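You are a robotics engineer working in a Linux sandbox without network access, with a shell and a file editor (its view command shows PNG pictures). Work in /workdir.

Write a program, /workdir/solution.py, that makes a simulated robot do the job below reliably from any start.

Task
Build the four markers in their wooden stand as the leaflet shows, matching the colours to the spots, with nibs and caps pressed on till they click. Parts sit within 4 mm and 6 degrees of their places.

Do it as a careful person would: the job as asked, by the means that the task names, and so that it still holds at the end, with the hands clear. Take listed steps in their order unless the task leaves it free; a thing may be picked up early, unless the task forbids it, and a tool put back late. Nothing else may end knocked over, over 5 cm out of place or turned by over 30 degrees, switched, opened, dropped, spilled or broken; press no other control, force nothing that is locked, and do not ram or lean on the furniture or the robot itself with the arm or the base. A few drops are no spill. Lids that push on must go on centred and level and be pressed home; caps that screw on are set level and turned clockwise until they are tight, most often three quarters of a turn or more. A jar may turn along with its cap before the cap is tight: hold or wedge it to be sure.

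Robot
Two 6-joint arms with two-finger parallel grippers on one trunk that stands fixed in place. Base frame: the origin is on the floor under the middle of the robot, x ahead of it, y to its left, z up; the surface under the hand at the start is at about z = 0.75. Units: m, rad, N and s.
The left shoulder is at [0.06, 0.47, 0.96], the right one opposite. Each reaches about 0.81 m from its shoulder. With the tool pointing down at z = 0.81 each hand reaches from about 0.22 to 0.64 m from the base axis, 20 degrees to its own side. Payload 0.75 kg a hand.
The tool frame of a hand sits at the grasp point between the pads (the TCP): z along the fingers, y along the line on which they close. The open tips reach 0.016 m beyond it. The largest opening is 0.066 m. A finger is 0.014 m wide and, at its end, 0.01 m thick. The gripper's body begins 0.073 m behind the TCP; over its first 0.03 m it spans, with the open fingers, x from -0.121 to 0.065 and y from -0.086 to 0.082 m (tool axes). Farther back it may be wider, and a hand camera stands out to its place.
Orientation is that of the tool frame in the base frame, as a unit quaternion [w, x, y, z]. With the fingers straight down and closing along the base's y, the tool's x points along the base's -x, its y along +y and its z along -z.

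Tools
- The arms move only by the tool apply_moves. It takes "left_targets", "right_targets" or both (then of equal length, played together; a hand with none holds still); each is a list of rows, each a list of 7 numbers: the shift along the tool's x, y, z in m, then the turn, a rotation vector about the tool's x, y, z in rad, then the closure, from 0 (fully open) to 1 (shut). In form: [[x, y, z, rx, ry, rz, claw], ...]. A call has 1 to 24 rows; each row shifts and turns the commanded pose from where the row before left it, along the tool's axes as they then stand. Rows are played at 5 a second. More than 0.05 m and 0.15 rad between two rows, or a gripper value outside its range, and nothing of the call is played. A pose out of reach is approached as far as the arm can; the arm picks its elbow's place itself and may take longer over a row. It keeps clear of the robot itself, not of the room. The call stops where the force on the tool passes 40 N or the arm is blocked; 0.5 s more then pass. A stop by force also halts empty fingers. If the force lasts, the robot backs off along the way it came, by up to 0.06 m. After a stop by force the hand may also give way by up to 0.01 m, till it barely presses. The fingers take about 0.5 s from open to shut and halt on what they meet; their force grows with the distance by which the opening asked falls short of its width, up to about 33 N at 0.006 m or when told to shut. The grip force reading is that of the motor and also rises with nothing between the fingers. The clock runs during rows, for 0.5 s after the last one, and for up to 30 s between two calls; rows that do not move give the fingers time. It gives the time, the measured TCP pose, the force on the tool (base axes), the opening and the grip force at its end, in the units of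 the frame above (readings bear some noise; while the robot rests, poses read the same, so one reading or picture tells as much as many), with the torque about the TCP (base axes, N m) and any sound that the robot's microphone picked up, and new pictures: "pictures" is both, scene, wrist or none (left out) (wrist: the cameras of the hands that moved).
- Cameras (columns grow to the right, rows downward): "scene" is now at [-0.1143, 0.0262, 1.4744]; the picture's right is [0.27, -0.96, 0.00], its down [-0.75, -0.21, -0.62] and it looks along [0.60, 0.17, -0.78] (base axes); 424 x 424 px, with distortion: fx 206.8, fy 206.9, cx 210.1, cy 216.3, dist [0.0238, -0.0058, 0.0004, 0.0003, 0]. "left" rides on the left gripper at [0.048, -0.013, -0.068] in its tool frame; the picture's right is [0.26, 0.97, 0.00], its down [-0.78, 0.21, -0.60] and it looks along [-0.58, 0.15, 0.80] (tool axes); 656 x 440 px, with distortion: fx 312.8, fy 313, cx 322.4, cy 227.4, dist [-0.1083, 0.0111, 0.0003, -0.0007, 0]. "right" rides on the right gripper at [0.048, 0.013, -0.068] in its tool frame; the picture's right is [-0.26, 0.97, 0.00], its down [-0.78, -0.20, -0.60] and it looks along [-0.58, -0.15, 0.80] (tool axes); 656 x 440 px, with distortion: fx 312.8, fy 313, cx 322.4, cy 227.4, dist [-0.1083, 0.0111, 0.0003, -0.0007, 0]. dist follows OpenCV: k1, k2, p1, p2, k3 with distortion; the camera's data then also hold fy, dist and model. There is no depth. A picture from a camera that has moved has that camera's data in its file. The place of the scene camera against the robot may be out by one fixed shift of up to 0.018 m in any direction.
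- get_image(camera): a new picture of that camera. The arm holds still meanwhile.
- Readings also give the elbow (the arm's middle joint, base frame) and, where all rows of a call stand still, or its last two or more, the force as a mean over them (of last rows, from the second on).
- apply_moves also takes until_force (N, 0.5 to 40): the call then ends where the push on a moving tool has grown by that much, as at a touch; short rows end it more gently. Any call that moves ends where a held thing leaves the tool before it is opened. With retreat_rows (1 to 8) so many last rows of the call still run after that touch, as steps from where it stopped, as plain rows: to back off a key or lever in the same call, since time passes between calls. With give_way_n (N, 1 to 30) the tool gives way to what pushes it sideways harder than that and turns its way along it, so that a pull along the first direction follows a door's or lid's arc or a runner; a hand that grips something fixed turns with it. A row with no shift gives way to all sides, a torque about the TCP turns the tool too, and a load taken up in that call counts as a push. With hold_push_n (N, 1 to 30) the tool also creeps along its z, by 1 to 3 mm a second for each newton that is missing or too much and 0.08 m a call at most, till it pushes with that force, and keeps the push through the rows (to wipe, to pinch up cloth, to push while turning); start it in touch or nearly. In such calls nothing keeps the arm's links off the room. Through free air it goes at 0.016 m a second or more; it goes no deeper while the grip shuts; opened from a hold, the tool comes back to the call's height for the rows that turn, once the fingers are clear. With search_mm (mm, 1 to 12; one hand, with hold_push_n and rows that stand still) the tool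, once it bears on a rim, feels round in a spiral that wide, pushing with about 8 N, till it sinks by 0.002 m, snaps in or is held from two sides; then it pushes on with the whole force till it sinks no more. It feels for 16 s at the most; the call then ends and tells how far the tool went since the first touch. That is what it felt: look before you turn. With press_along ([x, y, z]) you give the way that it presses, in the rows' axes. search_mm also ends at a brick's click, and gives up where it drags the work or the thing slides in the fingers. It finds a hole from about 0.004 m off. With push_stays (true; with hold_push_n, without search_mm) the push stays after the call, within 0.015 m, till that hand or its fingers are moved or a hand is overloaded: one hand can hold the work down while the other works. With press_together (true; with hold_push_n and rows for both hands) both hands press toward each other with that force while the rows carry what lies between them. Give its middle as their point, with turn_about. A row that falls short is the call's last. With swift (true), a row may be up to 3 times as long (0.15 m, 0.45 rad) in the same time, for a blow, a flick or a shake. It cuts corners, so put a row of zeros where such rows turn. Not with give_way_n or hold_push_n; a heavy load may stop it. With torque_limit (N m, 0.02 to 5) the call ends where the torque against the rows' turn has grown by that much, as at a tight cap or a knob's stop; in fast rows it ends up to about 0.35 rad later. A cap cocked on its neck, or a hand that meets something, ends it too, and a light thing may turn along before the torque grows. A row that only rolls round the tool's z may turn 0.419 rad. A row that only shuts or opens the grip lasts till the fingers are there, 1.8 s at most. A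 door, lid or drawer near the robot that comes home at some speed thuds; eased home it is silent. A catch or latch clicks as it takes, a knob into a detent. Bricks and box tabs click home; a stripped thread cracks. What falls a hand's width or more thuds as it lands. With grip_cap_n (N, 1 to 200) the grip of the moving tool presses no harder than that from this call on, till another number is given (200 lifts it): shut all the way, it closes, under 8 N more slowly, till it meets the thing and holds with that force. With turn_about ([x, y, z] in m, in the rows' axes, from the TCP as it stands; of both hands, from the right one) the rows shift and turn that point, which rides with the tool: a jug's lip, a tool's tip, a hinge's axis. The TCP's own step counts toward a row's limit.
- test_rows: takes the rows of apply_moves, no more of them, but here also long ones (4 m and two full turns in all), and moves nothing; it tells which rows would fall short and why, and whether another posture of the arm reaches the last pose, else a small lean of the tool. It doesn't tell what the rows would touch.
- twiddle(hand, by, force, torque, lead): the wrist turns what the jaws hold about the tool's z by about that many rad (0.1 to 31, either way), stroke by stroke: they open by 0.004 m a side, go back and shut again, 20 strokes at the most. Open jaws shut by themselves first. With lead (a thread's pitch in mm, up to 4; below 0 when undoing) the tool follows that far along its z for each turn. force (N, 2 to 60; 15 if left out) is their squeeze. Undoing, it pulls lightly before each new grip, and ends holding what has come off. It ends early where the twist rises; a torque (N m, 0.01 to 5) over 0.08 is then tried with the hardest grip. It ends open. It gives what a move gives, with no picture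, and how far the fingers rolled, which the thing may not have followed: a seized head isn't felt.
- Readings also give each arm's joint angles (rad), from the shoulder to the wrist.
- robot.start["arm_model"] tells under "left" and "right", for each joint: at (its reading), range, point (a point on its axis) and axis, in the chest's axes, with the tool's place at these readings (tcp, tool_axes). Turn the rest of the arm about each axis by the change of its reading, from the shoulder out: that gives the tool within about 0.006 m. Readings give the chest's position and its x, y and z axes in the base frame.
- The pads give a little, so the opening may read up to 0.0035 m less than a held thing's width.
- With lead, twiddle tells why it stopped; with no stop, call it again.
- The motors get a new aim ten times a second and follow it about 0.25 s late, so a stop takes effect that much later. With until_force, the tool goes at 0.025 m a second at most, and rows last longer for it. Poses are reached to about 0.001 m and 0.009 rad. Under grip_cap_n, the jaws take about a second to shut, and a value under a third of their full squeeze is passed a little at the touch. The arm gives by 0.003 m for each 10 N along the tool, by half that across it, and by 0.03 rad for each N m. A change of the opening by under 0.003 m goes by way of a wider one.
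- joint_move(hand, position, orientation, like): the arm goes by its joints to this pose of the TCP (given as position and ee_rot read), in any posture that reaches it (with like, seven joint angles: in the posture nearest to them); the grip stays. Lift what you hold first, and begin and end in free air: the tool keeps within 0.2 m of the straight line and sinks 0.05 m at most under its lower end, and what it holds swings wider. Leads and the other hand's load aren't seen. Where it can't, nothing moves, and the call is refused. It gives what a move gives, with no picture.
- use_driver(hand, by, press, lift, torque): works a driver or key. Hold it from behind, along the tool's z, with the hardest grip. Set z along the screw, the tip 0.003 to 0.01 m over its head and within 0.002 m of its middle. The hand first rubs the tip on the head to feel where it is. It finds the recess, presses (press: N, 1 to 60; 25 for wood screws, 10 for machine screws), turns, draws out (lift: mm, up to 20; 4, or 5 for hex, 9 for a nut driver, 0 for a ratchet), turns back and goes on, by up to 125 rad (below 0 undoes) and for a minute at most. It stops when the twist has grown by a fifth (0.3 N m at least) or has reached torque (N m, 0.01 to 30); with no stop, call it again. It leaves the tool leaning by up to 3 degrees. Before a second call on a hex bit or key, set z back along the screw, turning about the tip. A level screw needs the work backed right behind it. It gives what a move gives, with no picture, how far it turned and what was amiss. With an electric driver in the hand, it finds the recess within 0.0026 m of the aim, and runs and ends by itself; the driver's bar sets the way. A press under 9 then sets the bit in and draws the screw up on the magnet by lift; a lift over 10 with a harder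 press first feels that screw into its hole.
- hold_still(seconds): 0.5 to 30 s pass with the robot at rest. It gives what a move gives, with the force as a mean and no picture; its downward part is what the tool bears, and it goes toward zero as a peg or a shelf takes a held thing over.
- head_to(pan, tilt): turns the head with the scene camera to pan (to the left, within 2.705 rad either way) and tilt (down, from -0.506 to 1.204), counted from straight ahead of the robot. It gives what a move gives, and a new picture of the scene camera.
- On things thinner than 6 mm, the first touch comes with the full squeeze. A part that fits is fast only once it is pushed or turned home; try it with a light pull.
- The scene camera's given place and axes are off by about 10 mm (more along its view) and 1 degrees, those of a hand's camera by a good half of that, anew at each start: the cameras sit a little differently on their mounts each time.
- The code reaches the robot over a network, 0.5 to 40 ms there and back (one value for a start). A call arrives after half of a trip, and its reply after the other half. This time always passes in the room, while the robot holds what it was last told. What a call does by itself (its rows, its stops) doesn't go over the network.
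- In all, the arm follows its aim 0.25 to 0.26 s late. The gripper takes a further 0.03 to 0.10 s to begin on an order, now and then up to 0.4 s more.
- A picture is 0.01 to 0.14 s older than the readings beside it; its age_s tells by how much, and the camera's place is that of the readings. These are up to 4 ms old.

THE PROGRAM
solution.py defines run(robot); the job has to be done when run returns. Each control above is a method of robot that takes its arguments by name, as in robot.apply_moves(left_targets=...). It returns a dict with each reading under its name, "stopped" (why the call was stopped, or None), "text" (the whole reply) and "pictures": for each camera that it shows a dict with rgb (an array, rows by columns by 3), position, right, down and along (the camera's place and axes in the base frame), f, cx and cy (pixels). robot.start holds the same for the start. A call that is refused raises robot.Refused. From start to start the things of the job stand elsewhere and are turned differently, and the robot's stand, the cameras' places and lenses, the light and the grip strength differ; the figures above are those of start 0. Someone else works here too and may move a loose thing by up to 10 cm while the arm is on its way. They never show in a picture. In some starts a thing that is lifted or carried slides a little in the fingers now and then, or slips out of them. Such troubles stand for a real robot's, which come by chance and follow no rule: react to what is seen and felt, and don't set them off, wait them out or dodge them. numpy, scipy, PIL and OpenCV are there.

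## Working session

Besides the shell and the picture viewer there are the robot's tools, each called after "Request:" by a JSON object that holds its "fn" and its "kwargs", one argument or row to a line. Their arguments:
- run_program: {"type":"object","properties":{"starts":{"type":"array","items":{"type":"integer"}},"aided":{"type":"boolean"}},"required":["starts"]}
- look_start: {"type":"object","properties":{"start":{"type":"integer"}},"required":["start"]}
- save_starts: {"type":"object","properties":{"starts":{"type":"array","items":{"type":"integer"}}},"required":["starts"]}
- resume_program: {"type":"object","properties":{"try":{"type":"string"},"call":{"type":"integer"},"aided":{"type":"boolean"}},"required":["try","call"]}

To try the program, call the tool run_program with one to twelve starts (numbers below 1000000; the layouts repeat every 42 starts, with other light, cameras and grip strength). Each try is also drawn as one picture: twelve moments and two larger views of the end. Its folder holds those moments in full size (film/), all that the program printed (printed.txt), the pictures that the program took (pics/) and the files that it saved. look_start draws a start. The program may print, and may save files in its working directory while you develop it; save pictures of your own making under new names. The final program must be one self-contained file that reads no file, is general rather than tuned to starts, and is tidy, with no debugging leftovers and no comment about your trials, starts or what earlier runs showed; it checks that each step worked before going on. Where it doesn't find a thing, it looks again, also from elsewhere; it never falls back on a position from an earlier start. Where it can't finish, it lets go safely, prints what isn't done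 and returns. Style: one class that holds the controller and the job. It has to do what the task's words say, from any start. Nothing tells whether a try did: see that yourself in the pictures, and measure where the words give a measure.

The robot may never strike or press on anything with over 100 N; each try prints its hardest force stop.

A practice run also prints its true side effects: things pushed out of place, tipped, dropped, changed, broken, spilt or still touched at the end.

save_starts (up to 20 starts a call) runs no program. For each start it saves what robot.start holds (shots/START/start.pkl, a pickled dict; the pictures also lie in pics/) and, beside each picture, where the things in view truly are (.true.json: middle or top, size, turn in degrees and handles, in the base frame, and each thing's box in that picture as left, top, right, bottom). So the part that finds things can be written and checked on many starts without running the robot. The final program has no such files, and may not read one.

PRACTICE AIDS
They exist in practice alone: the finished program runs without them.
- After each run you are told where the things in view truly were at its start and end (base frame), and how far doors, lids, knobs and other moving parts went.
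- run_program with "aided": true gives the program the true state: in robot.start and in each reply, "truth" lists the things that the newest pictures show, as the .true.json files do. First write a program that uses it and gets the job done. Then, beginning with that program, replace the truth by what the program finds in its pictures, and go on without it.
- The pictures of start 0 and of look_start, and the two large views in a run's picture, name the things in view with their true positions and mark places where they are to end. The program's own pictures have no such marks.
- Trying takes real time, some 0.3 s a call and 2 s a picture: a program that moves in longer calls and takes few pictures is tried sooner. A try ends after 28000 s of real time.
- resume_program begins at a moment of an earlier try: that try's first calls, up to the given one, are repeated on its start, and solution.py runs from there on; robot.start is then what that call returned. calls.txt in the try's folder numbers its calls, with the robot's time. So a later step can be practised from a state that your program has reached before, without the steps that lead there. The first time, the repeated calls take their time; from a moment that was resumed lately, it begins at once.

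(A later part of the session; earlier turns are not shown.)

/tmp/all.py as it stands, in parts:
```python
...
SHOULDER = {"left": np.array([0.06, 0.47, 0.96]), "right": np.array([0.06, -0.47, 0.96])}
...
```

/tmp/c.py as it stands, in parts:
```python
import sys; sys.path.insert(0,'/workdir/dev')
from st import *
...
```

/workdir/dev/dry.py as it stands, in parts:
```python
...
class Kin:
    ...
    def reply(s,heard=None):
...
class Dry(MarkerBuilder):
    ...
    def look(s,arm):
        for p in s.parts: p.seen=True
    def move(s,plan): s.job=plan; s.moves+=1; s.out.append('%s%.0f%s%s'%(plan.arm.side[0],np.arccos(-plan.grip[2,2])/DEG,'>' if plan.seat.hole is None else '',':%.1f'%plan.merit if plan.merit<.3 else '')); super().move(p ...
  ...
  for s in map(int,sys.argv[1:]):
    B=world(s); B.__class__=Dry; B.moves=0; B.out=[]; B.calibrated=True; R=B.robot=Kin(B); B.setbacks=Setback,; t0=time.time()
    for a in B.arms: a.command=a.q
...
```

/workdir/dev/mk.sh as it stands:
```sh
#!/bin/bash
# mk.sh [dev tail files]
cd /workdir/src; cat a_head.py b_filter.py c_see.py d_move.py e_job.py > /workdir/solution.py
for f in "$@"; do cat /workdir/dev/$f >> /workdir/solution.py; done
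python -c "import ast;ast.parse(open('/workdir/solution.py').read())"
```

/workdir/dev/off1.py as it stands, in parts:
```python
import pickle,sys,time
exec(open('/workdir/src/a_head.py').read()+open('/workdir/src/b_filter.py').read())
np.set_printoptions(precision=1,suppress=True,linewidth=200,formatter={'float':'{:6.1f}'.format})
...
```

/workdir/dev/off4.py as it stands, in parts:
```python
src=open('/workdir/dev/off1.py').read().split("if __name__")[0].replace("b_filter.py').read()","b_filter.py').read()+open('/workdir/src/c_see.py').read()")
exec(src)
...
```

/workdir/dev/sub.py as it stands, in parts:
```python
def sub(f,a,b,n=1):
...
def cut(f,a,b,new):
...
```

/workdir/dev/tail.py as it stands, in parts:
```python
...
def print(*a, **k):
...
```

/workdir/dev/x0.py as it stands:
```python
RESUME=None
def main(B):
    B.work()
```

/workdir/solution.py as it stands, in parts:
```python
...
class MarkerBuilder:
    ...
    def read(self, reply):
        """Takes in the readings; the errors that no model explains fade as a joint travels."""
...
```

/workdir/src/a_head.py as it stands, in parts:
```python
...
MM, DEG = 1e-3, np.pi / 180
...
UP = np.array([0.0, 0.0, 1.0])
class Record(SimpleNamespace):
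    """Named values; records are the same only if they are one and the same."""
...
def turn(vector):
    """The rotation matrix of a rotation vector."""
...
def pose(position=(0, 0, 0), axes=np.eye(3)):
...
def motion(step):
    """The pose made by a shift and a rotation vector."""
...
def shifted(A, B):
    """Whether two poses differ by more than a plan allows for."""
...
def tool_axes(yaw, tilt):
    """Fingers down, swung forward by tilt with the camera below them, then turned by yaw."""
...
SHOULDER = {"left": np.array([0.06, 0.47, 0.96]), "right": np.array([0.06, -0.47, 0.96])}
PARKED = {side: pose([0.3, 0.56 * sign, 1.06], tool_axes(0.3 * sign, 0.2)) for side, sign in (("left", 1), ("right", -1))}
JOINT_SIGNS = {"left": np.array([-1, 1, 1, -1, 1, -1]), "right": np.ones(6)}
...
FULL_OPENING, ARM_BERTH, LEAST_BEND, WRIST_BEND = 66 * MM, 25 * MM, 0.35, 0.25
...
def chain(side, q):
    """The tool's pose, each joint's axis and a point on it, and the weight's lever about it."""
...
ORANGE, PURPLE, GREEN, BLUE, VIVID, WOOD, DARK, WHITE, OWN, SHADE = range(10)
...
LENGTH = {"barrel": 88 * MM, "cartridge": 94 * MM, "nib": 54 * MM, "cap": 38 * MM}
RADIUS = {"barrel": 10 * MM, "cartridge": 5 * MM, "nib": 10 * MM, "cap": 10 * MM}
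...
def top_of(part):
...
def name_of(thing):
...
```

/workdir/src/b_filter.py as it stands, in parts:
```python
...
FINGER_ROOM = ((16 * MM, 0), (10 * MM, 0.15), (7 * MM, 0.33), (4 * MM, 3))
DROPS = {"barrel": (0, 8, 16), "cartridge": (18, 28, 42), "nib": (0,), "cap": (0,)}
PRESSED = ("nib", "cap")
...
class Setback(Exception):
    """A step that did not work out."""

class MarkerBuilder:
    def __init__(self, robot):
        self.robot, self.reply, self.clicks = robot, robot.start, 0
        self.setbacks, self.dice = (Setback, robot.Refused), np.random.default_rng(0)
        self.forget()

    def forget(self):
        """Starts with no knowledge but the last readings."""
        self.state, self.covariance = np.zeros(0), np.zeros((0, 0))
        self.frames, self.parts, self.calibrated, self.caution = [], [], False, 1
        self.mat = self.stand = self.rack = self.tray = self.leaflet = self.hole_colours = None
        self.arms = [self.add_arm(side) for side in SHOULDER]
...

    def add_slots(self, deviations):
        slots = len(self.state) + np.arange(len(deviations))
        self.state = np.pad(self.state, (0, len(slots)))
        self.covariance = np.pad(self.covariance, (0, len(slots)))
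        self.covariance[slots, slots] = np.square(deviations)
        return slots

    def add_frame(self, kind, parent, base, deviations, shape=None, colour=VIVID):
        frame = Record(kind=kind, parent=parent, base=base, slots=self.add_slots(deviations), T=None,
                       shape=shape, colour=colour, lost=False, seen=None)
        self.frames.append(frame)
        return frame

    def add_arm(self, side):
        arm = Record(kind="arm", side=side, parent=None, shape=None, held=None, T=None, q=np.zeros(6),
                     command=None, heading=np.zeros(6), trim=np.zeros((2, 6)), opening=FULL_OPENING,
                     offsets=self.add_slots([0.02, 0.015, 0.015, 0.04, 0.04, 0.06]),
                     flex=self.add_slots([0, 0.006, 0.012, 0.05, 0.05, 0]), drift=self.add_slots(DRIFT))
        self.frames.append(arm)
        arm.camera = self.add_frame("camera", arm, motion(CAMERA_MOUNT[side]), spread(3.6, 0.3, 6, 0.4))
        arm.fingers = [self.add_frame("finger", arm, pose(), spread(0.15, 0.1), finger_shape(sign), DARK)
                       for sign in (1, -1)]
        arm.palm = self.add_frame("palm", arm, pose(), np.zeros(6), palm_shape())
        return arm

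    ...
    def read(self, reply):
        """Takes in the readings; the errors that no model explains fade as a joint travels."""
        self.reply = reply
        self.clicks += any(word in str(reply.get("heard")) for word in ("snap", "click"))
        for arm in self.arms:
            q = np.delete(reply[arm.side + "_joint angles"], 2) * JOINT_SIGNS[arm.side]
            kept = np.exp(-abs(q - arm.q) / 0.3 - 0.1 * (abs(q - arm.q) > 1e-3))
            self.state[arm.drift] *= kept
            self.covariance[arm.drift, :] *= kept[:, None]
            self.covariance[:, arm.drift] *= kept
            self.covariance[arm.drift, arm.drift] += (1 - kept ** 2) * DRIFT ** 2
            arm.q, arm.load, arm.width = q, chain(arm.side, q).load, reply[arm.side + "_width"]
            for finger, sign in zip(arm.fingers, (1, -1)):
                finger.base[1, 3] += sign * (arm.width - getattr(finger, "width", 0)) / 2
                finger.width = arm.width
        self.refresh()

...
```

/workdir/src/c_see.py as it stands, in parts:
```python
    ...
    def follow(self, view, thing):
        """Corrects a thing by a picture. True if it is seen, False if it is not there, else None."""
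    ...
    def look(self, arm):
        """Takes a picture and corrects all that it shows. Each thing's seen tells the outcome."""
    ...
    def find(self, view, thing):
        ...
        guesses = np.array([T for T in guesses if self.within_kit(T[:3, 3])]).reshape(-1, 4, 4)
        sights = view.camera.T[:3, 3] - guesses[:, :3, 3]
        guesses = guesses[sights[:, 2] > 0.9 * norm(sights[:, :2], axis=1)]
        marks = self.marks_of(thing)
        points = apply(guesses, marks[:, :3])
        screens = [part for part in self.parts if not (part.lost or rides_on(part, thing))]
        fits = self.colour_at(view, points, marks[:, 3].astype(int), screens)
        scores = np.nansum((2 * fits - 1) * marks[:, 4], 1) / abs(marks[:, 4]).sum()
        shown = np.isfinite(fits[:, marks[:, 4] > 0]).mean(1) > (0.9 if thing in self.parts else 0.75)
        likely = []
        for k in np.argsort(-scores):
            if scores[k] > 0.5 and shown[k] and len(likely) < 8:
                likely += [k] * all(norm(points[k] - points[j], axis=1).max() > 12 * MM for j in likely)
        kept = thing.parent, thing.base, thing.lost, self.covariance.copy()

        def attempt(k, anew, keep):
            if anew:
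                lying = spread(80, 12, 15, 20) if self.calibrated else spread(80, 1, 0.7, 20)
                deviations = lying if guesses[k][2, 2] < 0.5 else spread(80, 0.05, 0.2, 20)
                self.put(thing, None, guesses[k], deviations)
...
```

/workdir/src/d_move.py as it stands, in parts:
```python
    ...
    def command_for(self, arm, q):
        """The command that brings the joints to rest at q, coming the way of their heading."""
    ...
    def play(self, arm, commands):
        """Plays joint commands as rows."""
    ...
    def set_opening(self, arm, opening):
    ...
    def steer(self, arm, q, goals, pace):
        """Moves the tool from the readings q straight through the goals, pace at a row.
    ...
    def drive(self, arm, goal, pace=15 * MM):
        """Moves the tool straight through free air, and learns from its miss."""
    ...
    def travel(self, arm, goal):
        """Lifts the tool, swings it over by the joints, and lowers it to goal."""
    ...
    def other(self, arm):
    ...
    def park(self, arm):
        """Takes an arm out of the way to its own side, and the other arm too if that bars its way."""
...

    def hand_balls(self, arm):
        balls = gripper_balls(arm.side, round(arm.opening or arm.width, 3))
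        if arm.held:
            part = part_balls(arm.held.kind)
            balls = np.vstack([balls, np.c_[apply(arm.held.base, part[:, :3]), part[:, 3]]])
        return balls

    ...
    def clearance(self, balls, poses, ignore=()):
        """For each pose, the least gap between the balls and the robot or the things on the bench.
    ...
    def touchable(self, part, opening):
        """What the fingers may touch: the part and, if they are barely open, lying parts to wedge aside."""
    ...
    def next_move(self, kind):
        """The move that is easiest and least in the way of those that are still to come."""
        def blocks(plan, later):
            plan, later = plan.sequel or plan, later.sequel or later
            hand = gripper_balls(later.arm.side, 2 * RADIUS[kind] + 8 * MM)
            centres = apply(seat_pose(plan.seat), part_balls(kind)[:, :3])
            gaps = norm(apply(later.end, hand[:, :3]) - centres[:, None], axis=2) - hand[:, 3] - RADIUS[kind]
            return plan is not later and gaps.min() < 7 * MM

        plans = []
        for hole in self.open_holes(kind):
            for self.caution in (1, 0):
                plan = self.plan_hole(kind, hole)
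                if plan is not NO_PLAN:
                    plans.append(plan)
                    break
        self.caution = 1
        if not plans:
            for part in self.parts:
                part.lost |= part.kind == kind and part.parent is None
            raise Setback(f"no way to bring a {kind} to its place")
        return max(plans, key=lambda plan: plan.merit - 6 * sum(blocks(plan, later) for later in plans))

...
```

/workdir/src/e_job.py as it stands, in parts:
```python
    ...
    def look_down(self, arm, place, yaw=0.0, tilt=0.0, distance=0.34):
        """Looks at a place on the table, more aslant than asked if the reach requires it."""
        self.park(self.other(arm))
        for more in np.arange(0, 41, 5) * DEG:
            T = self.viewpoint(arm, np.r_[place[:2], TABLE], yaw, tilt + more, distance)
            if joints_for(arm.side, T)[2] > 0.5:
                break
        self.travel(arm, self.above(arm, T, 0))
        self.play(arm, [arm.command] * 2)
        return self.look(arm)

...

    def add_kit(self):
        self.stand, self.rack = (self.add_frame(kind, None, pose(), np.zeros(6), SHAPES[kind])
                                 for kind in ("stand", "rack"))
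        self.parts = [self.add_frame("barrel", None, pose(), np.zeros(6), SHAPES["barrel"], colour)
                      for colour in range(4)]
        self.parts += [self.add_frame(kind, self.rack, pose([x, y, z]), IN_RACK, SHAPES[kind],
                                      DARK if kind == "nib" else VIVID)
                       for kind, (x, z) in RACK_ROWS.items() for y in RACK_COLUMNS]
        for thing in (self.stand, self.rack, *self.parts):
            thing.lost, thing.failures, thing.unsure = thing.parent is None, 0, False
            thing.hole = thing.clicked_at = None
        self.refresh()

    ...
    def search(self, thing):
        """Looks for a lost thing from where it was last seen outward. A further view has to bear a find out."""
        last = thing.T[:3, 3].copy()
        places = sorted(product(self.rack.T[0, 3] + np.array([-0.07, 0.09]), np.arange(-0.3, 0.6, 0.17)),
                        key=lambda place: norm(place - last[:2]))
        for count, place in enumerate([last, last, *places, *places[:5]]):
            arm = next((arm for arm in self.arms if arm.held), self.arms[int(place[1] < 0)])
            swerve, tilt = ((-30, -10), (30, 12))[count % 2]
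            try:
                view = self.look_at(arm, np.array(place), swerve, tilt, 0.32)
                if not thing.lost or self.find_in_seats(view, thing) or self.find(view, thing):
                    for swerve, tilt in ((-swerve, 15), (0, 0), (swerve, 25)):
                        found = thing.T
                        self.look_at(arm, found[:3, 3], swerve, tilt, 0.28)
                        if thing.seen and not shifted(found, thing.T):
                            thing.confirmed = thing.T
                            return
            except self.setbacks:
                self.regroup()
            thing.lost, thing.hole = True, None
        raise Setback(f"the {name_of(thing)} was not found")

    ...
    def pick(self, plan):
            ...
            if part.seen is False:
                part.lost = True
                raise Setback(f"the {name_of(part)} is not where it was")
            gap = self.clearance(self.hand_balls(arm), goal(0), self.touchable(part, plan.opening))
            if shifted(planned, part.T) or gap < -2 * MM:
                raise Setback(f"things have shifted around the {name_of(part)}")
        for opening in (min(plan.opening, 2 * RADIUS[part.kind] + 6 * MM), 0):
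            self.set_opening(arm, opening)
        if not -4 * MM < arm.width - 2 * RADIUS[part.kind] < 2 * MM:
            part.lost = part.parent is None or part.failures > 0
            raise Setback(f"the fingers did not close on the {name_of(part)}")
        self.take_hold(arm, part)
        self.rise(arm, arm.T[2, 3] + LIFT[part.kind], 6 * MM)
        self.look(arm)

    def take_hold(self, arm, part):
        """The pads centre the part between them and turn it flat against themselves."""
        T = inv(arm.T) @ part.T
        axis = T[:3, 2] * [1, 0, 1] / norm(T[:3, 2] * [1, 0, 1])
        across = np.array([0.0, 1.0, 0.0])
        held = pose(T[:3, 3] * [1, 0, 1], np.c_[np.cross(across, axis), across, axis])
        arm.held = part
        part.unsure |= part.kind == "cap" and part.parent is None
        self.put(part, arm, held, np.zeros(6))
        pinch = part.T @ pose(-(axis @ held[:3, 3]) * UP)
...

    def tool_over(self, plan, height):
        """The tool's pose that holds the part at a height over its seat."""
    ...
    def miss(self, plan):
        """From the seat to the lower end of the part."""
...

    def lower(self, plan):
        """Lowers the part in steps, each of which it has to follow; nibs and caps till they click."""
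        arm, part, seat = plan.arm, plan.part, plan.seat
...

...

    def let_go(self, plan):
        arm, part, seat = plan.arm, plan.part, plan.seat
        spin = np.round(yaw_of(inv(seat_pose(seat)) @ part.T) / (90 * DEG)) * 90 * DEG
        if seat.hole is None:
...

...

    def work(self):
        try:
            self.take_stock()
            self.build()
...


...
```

View /tmp/m.jpg

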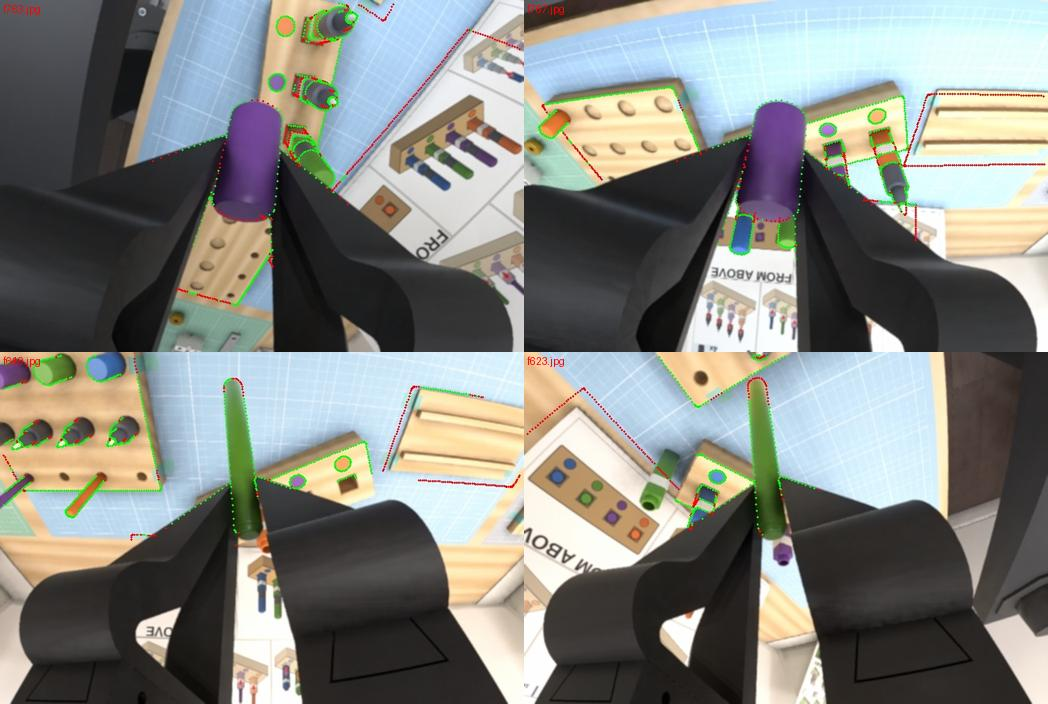

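```bash
cd /workdir/dev; cat > /tmp/e.py <<'E'
import sys; sys.path.insert(0,'/workdir/dev')
from sub import *
J='src/e_job.py'; C='src/c_see.py'; F='src/b_filter.py'
sub(J,'''            arm = next((arm for arm in self.arms if arm.held), self.arms[int(place[1] < 0)])
''','''            arm = min(self.arms, key=lambda arm: abs(SHOULDER[arm.side][1] - place[1]) + 0.5 * bool(arm.held))
''')
sub(C,'''        shown = np.isfinite(fits[:, marks[:, 4] > 0]).mean(1) > (0.9 if thing in self.parts else 0.75)
''','''        shown = np.isfinite(fits[:, marks[:, 4] > 0]).mean(1)
        least_shown, least_score = (0.9, 0.5) if thing in self.parts else (0.45, 0.3) if self.calibrated else (0.75, 0.5)
''')
sub(C,'''scores[k] > 0.5 and shown[k] and''','''scores[k] > least_score and shown[k] > least_shown and''')
E
python /tmp/e.py; python /tmp/c.py 038_start480 756 757 838;  ./mk.sh tail.py x8.py
```

```text
763:e[3.3 0.8 0.1](3s) 767:e[2.7 0.7 0.2](5s) 771:e[2.6 0.6 0.2](3s) 775:e[2.3 1.1 0.2](5s) 779:-(2s) 783:e[2.6 0.4 0.3](5s) 787:-(2s) 791:e[3.3 0.8 0.2](2s) 795:e[3.8 1.4 0.1](2s) 799:-(1s) 803:-(1s) 807:-(1s) 811:-(0s) 816:-(1s) 821:e[2.6 0.7 0.2](2s) 825:e[2.5 1.2 0.1](4s) 829:-(2s) 833:e[2.6 0.5 0.3](3s) 837:-(2s)
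```

Request:
{"fn": "run_program", "kwargs": {
  "starts": [480,481,482],
  "aided": true
}}

```text
start 480: the program ran to its end; ended at 1187 s after 781 calls; force stops 0; side effects: none; picture: runs/039_start480/film.png
truly, at the start (base frame, m): marker stand middle [0.36, 0.164, 0.768], turned -74.0 degrees; orange marker barrel middle [0.358, 0.374, 0.775], turned -94.0 degrees; orange ink cartridge middle [0.42, -0.055, 0.802], turned -90.0 degrees; purple marker barrel middle [0.362, 0.472, 0.775], turned -99.0 degrees; purple ink cartridge middle [0.42, -0.155, 0.802], turned -90.0 degrees; green marker barrel middle [0.364, 0.324, 0.775], turned -84.0 degrees; green ink cartridge middle [0.42, -0.005, 0.802], turned -90.0 degrees; blue marker barrel middle [0.362, 0.425, 0.775], turned -90.0 degrees; blue ink cartridge middle [0.42, -0.105, 0.802], turned -90.0 degrees; marker nib middle [0.36, -0.005, 0.797], turned -90.0 degrees; orange round cap middle [0.3, -0.155, 0.789], turned -90.0 degrees; marker nib middle [0.36, -0.055, 0.797], turned -90.0 degrees; purple round cap middle [0.3, -0.105, 0.789], turned -90.0 degrees; marker nib middle [0.36, -0.105, 0.797], turned -90.0 degrees; green round cap middle [0.3, -0.055, 0.789], turned -90.0 degrees; marker nib middle [0.36, -0.155, 0.797], turned -90.0 degrees
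truly, at the end (base frame, m): marker stand middle [0.359, 0.164, 0.768], turned -74.0 degrees; orange marker barrel middle [0.343, 0.244, 0.802], turned -164.0 degrees; purple marker barrel middle [0.358, 0.192, 0.802], turned -74.0 degrees; green marker barrel middle [0.374, 0.14, 0.802], turned -164.0 degrees; blue marker barrel middle [0.39, 0.088, 0.802], turned -74.0 degrees; marker nib middle [0.343, 0.244, 0.865], turned 90.0 degrees; orange round cap middle [0.343, 0.244, 0.883], turned 163.0 degrees; purple round cap middle [0.358, 0.192, 0.883], turned 77.0 degrees; marker nib middle [0.358, 0.192, 0.865], turned 152.0 degrees; green round cap middle [0.374, 0.14, 0.883], turned -60.0 degrees; marker nib middle [0.374, 0.14, 0.865], turned 139.0 degrees; blue round cap middle [0.39, 0.088, 0.883], turned -103.0 degrees; crimper frame middle [0.333, -0.535, 0.803], turned -90.0 degrees; wooden pumpkin middle [0.31, 0.63, 0.775], turned -90.0 degrees; plywood bat middle [0.358, 0.622, 0.772], turned -90.0 degrees; plywood ghost middle [0.4, 0.62, 0.788], turned -90.0 degrees
SUMMARY ['#41 SHOVE stan 83', '#65 the stand is not where it was', '#104 SHOVE orbarr 77', '#112 the orange barrel is not where it was', '#157 SHOVE stan 41', '#185 the stand is not where it was', '#320 SHOVE stan 51', '#340 the blue cartridge or its seat has shifted', '#518 SHOVE stan 63', '#538 the nib or its seat has shifted', '#678 SHOVE stan 74', '#703 the purple cap or its seat has shifted']
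t=1187 calls=781 cpu=227

start 481: the program ran to its end; ended at 1149 s after 795 calls; force stops 0; side effects: none; picture: runs/039_start481/film.png
truly, at the start (base frame, m): marker stand middle [0.351, 0.083, 0.768], turned -168.0 degrees; orange marker barrel middle [0.355, 0.325, 0.775], turned -90.0 degrees; orange ink cartridge middle [0.42, -0.105, 0.802], turned -90.0 degrees; purple marker barrel middle [0.359, 0.434, 0.775], turned -88.0 degrees; purple ink cartridge middle [0.42, -0.205, 0.802], turned -90.0 degrees; green marker barrel middle [0.365, 0.278, 0.775], turned -86.0 degrees; green ink cartridge middle [0.42, -0.055, 0.802], turned -90.0 degrees; blue marker barrel middle [0.361, 0.392, 0.775], turned -88.0 degrees; blue ink cartridge middle [0.42, -0.155, 0.802], turned -90.0 degrees; marker nib middle [0.36, -0.055, 0.797], turned -90.0 degrees; orange round cap middle [0.3, -0.205, 0.789], turned -90.0 degrees; marker nib middle [0.36, -0.105, 0.797], turned -90.0 degrees; purple round cap middle [0.3, -0.155, 0.789], turned -90.0 degrees; marker nib middle [0.36, -0.155, 0.797], turned -90.0 degrees; green round cap middle [0.3, -0.105, 0.789], turned -90.0 degrees; marker nib middle [0.36, -0.205, 0.797], turned -90.0 degrees
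truly, at the end (base frame, m): marker stand middle [0.351, 0.081, 0.768], turned -167.0 degrees; orange marker barrel middle [0.432, 0.091, 0.802], turned -168.0 degrees; purple marker barrel middle [0.379, 0.079, 0.802], turned -167.0 degrees; blue marker barrel middle [0.273, 0.056, 0.802], turned -167.0 degrees; marker nib middle [0.432, 0.091, 0.865], turned -63.0 degrees; orange round cap middle [0.432, 0.091, 0.883], turned -92.0 degrees; marker nib middle [0.379, 0.079, 0.865], turned -108.0 degrees; purple round cap middle [0.379, 0.079, 0.883], turned -78.0 degrees; marker nib middle [0.326, 0.068, 0.865], turned 73.0 degrees; green round cap middle [0.326, 0.068, 0.883], turned -151.0 degrees; marker nib middle [0.273, 0.056, 0.865], turned 88.0 degrees; blue round cap middle [0.274, 0.056, 0.883], turned -77.0 degrees; wooden pumpkin middle [0.31, 0.58, 0.775], turned -90.0 degrees; plywood bat middle [0.358, 0.572, 0.772], turned -90.0 degrees; wooden pumpkin middle [0.31, 0.64, 0.775], turned -90.0 degrees; plywood ghost middle [0.4, 0.57, 0.788], turned -90.0 degrees
SUMMARY ['#42 SHOVE stan 58', '#67 the stand is not where it was', '#106 SHOVE orbarr 28', '#116 the orange barrel is not where it was', '#161 SHOVE stan 69', '#188 the purple barrel or its seat has shifted', '#303 SHOVE stan 56', '#323 the green cartridge or its seat has shifted', '#513 SHOVE stan 45', '#535 the stand is not where it was', '#602 the nib did not go in', '#695 SHOVE stan 49', '#721 the stand is not where it was']
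t=1149 calls=795 cpu=227

start 482: the program ran to its end; ended at 1163 s after 804 calls; force stops 0; side effects: none; picture: runs/039_start482/film.png
truly, at the start (base frame, m): marker stand middle [0.496, 0.017, 0.768], turned -63.0 degrees; orange marker barrel middle [0.412, 0.229, 0.775], turned -90.0 degrees; orange ink cartridge middle [0.47, -0.205, 0.802], turned -90.0 degrees; purple marker barrel middle [0.409, 0.323, 0.775], turned -76.0 degrees; purple ink cartridge middle [0.47, -0.305, 0.802], turned -90.0 degrees; green marker barrel middle [0.404, 0.175, 0.775], turned -94.0 degrees; green ink cartridge middle [0.47, -0.155, 0.802], turned -90.0 degrees; blue marker barrel middle [0.406, 0.273, 0.775], turned -94.0 degrees; blue ink cartridge middle [0.47, -0.255, 0.802], turned -90.0 degrees; marker nib middle [0.41, -0.155, 0.797], turned -90.0 degrees; orange round cap middle [0.35, -0.305, 0.789], turned -90.0 degrees; marker nib middle [0.41, -0.205, 0.797], turned -90.0 degrees; purple round cap middle [0.35, -0.255, 0.789], turned -90.0 degrees; marker nib middle [0.41, -0.255, 0.797], turned -90.0 degrees; green round cap middle [0.35, -0.205, 0.789], turned -90.0 degrees; marker nib middle [0.41, -0.305, 0.797], turned -90.0 degrees
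truly, at the end (base frame, m): marker stand middle [0.497, 0.016, 0.768], turned -63.0 degrees; orange marker barrel middle [0.467, 0.092, 0.802], turned -153.0 degrees; purple marker barrel middle [0.491, 0.044, 0.802], turned -153.0 degrees; green marker barrel middle [0.516, -0.004, 0.802], turned -152.0 degrees; blue marker barrel middle [0.541, -0.052, 0.802], turned -153.0 degrees; marker nib middle [0.491, 0.044, 0.865], turned 176.0 degrees; orange round cap middle [0.467, 0.092, 0.883], turned -62.0 degrees; marker nib middle [0.541, -0.052, 0.865], turned 43.0 degrees; purple round cap middle [0.491, 0.044, 0.883], turned 149.0 degrees; marker nib middle [0.516, -0.004, 0.865], turned 62.0 degrees; green round cap middle [0.516, -0.004, 0.883], turned 59.0 degrees; marker nib middle [0.467, 0.092, 0.865], turned 163.0 degrees; blue round cap middle [0.541, -0.052, 0.883], turned 42.0 degrees; wooden pumpkin middle [0.36, 0.54, 0.775], turned -90.0 degrees; wooden pumpkin middle [0.36, 0.48, 0.775], turned -90.0 degrees; plywood gravestone middle [0.408, 0.552, 0.779], turned -90.0 degrees
SUMMARY ['#41 SHOVE stan 89', '#67 the stand is not where it was', '#144 SHOVE orbarr 29', '#151 things have shifted around the orange barrel', '#188 SHOVE stan 79', '#215 the stand is not where it was', '#329 SHOVE stan 53', '#350 the stand is not where it was', '#536 SHOVE stan 42', '#557 the stand is not where it was', '#703 SHOVE stan 83', '#728 the stand is not where it was']
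t=1164 calls=804 cpu=232
```

```bash
cd /workdir/dev; cat > /tmp/e.py <<'E'
import sys; sys.path.insert(0,'/workdir/dev')
from sub import *
A='src/a_head.py'; J='src/e_job.py'; C='src/c_see.py'; F='src/b_filter.py'; D='src/d_move.py'
cut(J,'''        self.park(self.other(arm))
        over = top_of''','''        if not -4 * MM < arm.width''','''        def come_down(height, pace):
            self.drive(arm, goal(height), pace)
            if height < over and arm.T[2, 3] > goal(height)[2, 3] + 7 * MM:
                raise Setback(f"the hand met something on its way to the {name_of(part)}")

        self.park(self.other(arm))
        over = top_of(part) + 28 * MM - goal(0)[2, 3]
        self.travel(arm, goal(over + 10 * MM))
        arm.opening = plan.opening
        for height in (over, 12 * MM):
            come_down(height, 15 * MM)
            self.look(arm)
            if part.seen is False:
                part.lost = True
                raise Setback(f"the {name_of(part)} is not where it was")
            gap = self.clearance(self.hand_balls(arm), goal(0), self.touchable(part, plan.opening))
            if shifted(planned, part.T) or gap < -2 * MM:
                raise Setback(f"things have shifted around the {name_of(part)}")
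        come_down(0, 6 * MM)
        self.set_opening(arm, min(plan.opening, 2 * RADIUS[part.kind] + 6 * MM))
        self.set_opening(arm, 0)
''')
cut(J,'''    def lower(self, plan):''','''    def let_go''','''    def clicked_home(self, plan):
        return self.clicked and self.miss(plan)[2] < 12 * MM

    def feed(self, plan, heights):
        """Lowers the part through the heights, and wiggles it wherever it does not follow."""
        arm, part, seat = plan.arm, plan.part, plan.seat
        aim, goals = arm.q, [self.tool_over(plan, seat.gate + 2 * MM)]

        def stuck():
            return not self.clicked_home(plan) and self.miss(plan)[2] > max(height, 0) + 3.5 * MM

        for height in heights:
            goal = self.tool_over(plan, height)
            aim, goals = self.steer(arm, aim, goals + [goal], 4 * MM), []
            if stuck() and self.miss(plan)[2] < max(seat.drops) + MM:
                return
            back = np.arctan2(*-self.miss(plan)[1::-1])
            for swerve in (0, 120, 240, 60, 300, 180) if seat.gate else ():
                if stuck():
                    aside = pose(turn(UP * (back + swerve * DEG)) @ [2.5 * MM, 0, 0])
                    aim = self.steer(arm, aim, [aside @ goal], 2 * MM)
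            if stuck():
                # Both ends of a cap look alike, so one that was picked up loose may be upside down.
                if part.strayed and part.kind == "cap" and self.miss(plan)[2] > seat.gate - 4 * MM:
                    part.base = part.base @ motion([0, 0, LENGTH[part.kind], 0, np.pi, 0])
                raise Setback(f"the {name_of(part)} did not go in")
            if self.clicked_home(plan):
                return
            self.clicked = False

    def lower(self, plan):
        """Lowers the part into its seat. Nibs and caps are pressed ever harder till they click."""
        pressed = plan.seat.hole is not None and plan.part.kind in PRESSED
        end = -MM if pressed else plan.drop
        heights = [*np.arange(plan.seat.gate - 8 * MM, end + 4 * MM, -12 * MM), end]
        self.clicked = False
        try:
            self.feed(plan, heights + pressed * [*np.arange(-4, -26, -3) * MM])
        except Setback:
            if not (plan.arm.held and self.clicked_home(plan)):
                raise
        self.play(plan.arm, [self.command_for(plan.arm, plan.arm.q)])
        if pressed and not self.clicked:
            raise Setback(f"the {name_of(plan.part)} did not click")

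''')
sub(J,'''        part.unsure |= part.kind == "cap" and part.parent is None
''','''        part.strayed |= part.parent is None
''')
sub(J,'thing.unsure','thing.strayed')
sub(F,'self.robot, self.reply, self.clicks = robot, robot.start, 0','self.robot, self.reply, self.clicked = robot, robot.start, False')
sub(F,'self.clicks += any(','self.clicked |= any(')
sub(F,'''            arm.q, arm.load, arm.width = q, chain(arm.side, q).load, reply[arm.side + "_width"]
            for finger, sign in zip(arm.fingers, (1, -1)):
                finger.base[1, 3] += sign * (arm.width - getattr(finger, "width", 0)) / 2
                finger.width = arm.width
''','''            width = reply[arm.side + "_width"]
            for finger, sign in zip(arm.fingers, (1, -1)):
                finger.base[1, 3] += sign * (width - arm.width) / 2
            arm.q, arm.load, arm.width = q, chain(arm.side, q).load, width
''')
sub(F,'''trim=np.zeros((2, 6)), opening=FULL_OPENING,
''','''trim=np.zeros((2, 6)), opening=FULL_OPENING, width=0,
''')
sub(A,'''PARKED = {side: pose([0.3, 0.56 * sign, 1.06], tool_axes(0.3 * sign, 0.2)) for side, sign in (("left", 1), ("right", -1))}''',
'''PARKED = {"left": pose([0.3, 0.56, 1.06], tool_axes(0.3, 0.2)),
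          "right": pose([0.3, -0.56, 1.06], tool_axes(-0.3, 0.2))}''')
sub(C,'''        least_shown, least_score = (0.9, 0.5) if thing in self.parts else (0.45, 0.3) if self.calibrated else (0.75, 0.5)
''','''        if thing in self.parts:
            least_shown, least_score = 0.9, 0.5
        else:
            least_shown, least_score = (0.45, 0.3) if self.calibrated else (0.75, 0.5)
''')
sub(D,'''            for self.caution in (1, 0):
                plan =''','''            for caution in (1, 0):
                self.caution = caution
                plan =''')
sub(J,'''    def add_kit(self):
''','''    def add_kit(self):
        """Sets up the things of the kit: the parts in the rack ride on it, all else is still to be found."""
''')
sub(J,'''    def let_go(self, plan):
''','''    def let_go(self, plan):
        """Opens the fingers and lifts them clear of the part, which now rides on its seat."""
''')
sub(J,'''    def work(self):
''','''    def work(self):
        """Does the job, or tells what is left undone, and takes the hands away."""
''')
sub(D,'''    def hand_balls(self, arm):
''','''    def hand_balls(self, arm):
        """Balls in the tool's frame that cover a hand and what it holds."""
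''')
sub(F,'''    def add_slots(self, deviations):
''','''    def add_slots(self, deviations):
        """Adds unknowns to the filter and returns their places in its state."""
''')
sub(F,'''colour=VIVID):
        frame = Record(''','''colour=VIVID):
        """Adds a rigid thing whose pose on its parent is base, give or take the deviations."""
        frame = Record(''')
sub(F,'''    def add_arm(self, side):
''','''    def add_arm(self, side):
        """Adds an arm with unknown joint errors, its camera and its hand."""
''')
sub(F,'''class MarkerBuilder:
''','''class MarkerBuilder:
    """Sees the kit, steers both arms and builds the markers."""

''')
sub(F,'''DROPS = {''','''# How high in mm over its seat a part may be let go, once the seat guides it.
DROPS = {''')
E
python /tmp/e.py; ./mk.sh; awk 'length>120 {print FILENAME": "FNR}' ../solution.py; python -m pyflakes ../solution.py 2>&1 | head; wc -l ../solution.py; export OMP_NUM_THREADS=1; python dry.py 22 2>&1 | tail -3 | cut -c1-200; ./mk.sh tail.py x0.py
```

```text
python3.13: No module named pyflakes
1695 ../solution.py
    mask = cv2.erode((view.maps[colour] > 0.5).astype(np.uint8), None, iterations=5 * (colour == DARK))
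                      ^^^^^^^^^
AttributeError: 'NoneType' object has no attribute 'maps'
```

```bash
cd /workdir/dev; sed -i 's/for p in s.parts: p.seen=True/for p in [s.stand]+s.parts: p.seen=True/; s/B.calibrated=True; R=/B.calibrated=True; B.stand.confirmed=B.stand.T; R=/' dry.py; export OMP_NUM_THREADS=1; python dry.py 22 2>&1 | tail -3 | cut -c1-200; cat > lint.py <<'E'
import ast,builtins,re
src=open('/workdir/solution.py').read(); t=ast.parse(src)
defs=[n.name for n in ast.walk(t) if isinstance(n,(ast.FunctionDef,ast.ClassDef))]+[x.id for n in t.body if isinstance(n,ast.Assign) for tg in n.targets for x in ast.walk(tg) if isinstance(x,ast.Name)]+[a.asname or a.name for n in t.body if isinstance(n,(ast.Import,ast.ImportFrom)) for a in n.names]
print('unused',[d for d in defs if len(re.findall(r'\b%s\b'%d,src))<2])
st={n.id for n in ast.walk(t) if isinstance(n,ast.Name) and isinstance(n.ctx,ast.Store)}|{a.arg for a in ast.walk(t) if isinstance(a,ast.arg)}|set(defs)|set(dir(builtins))|{h.name for h in ast.walk(t) if isinstance(h,ast.ExceptHandler)}
print('undefined',{n.id for n in ast.walk(t) if isinstance(n,ast.Name)}-st)
print('long',[i+1 for i,l in enumerate(src.split('\n')) if len(l)>120])
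E
./mk.sh; python lint.py; ./mk.sh tail.py x0.py
```

```text
22 moves 16 l60 l60 l70 l70 l25 l45 l55 r60 l25 l35 r55 r60 l25 l25 l35 r60 60s []
unused ['run', '__init__', 'ORANGE', 'PURPLE', 'GREEN', 'BLUE']
undefined set()
long []
```

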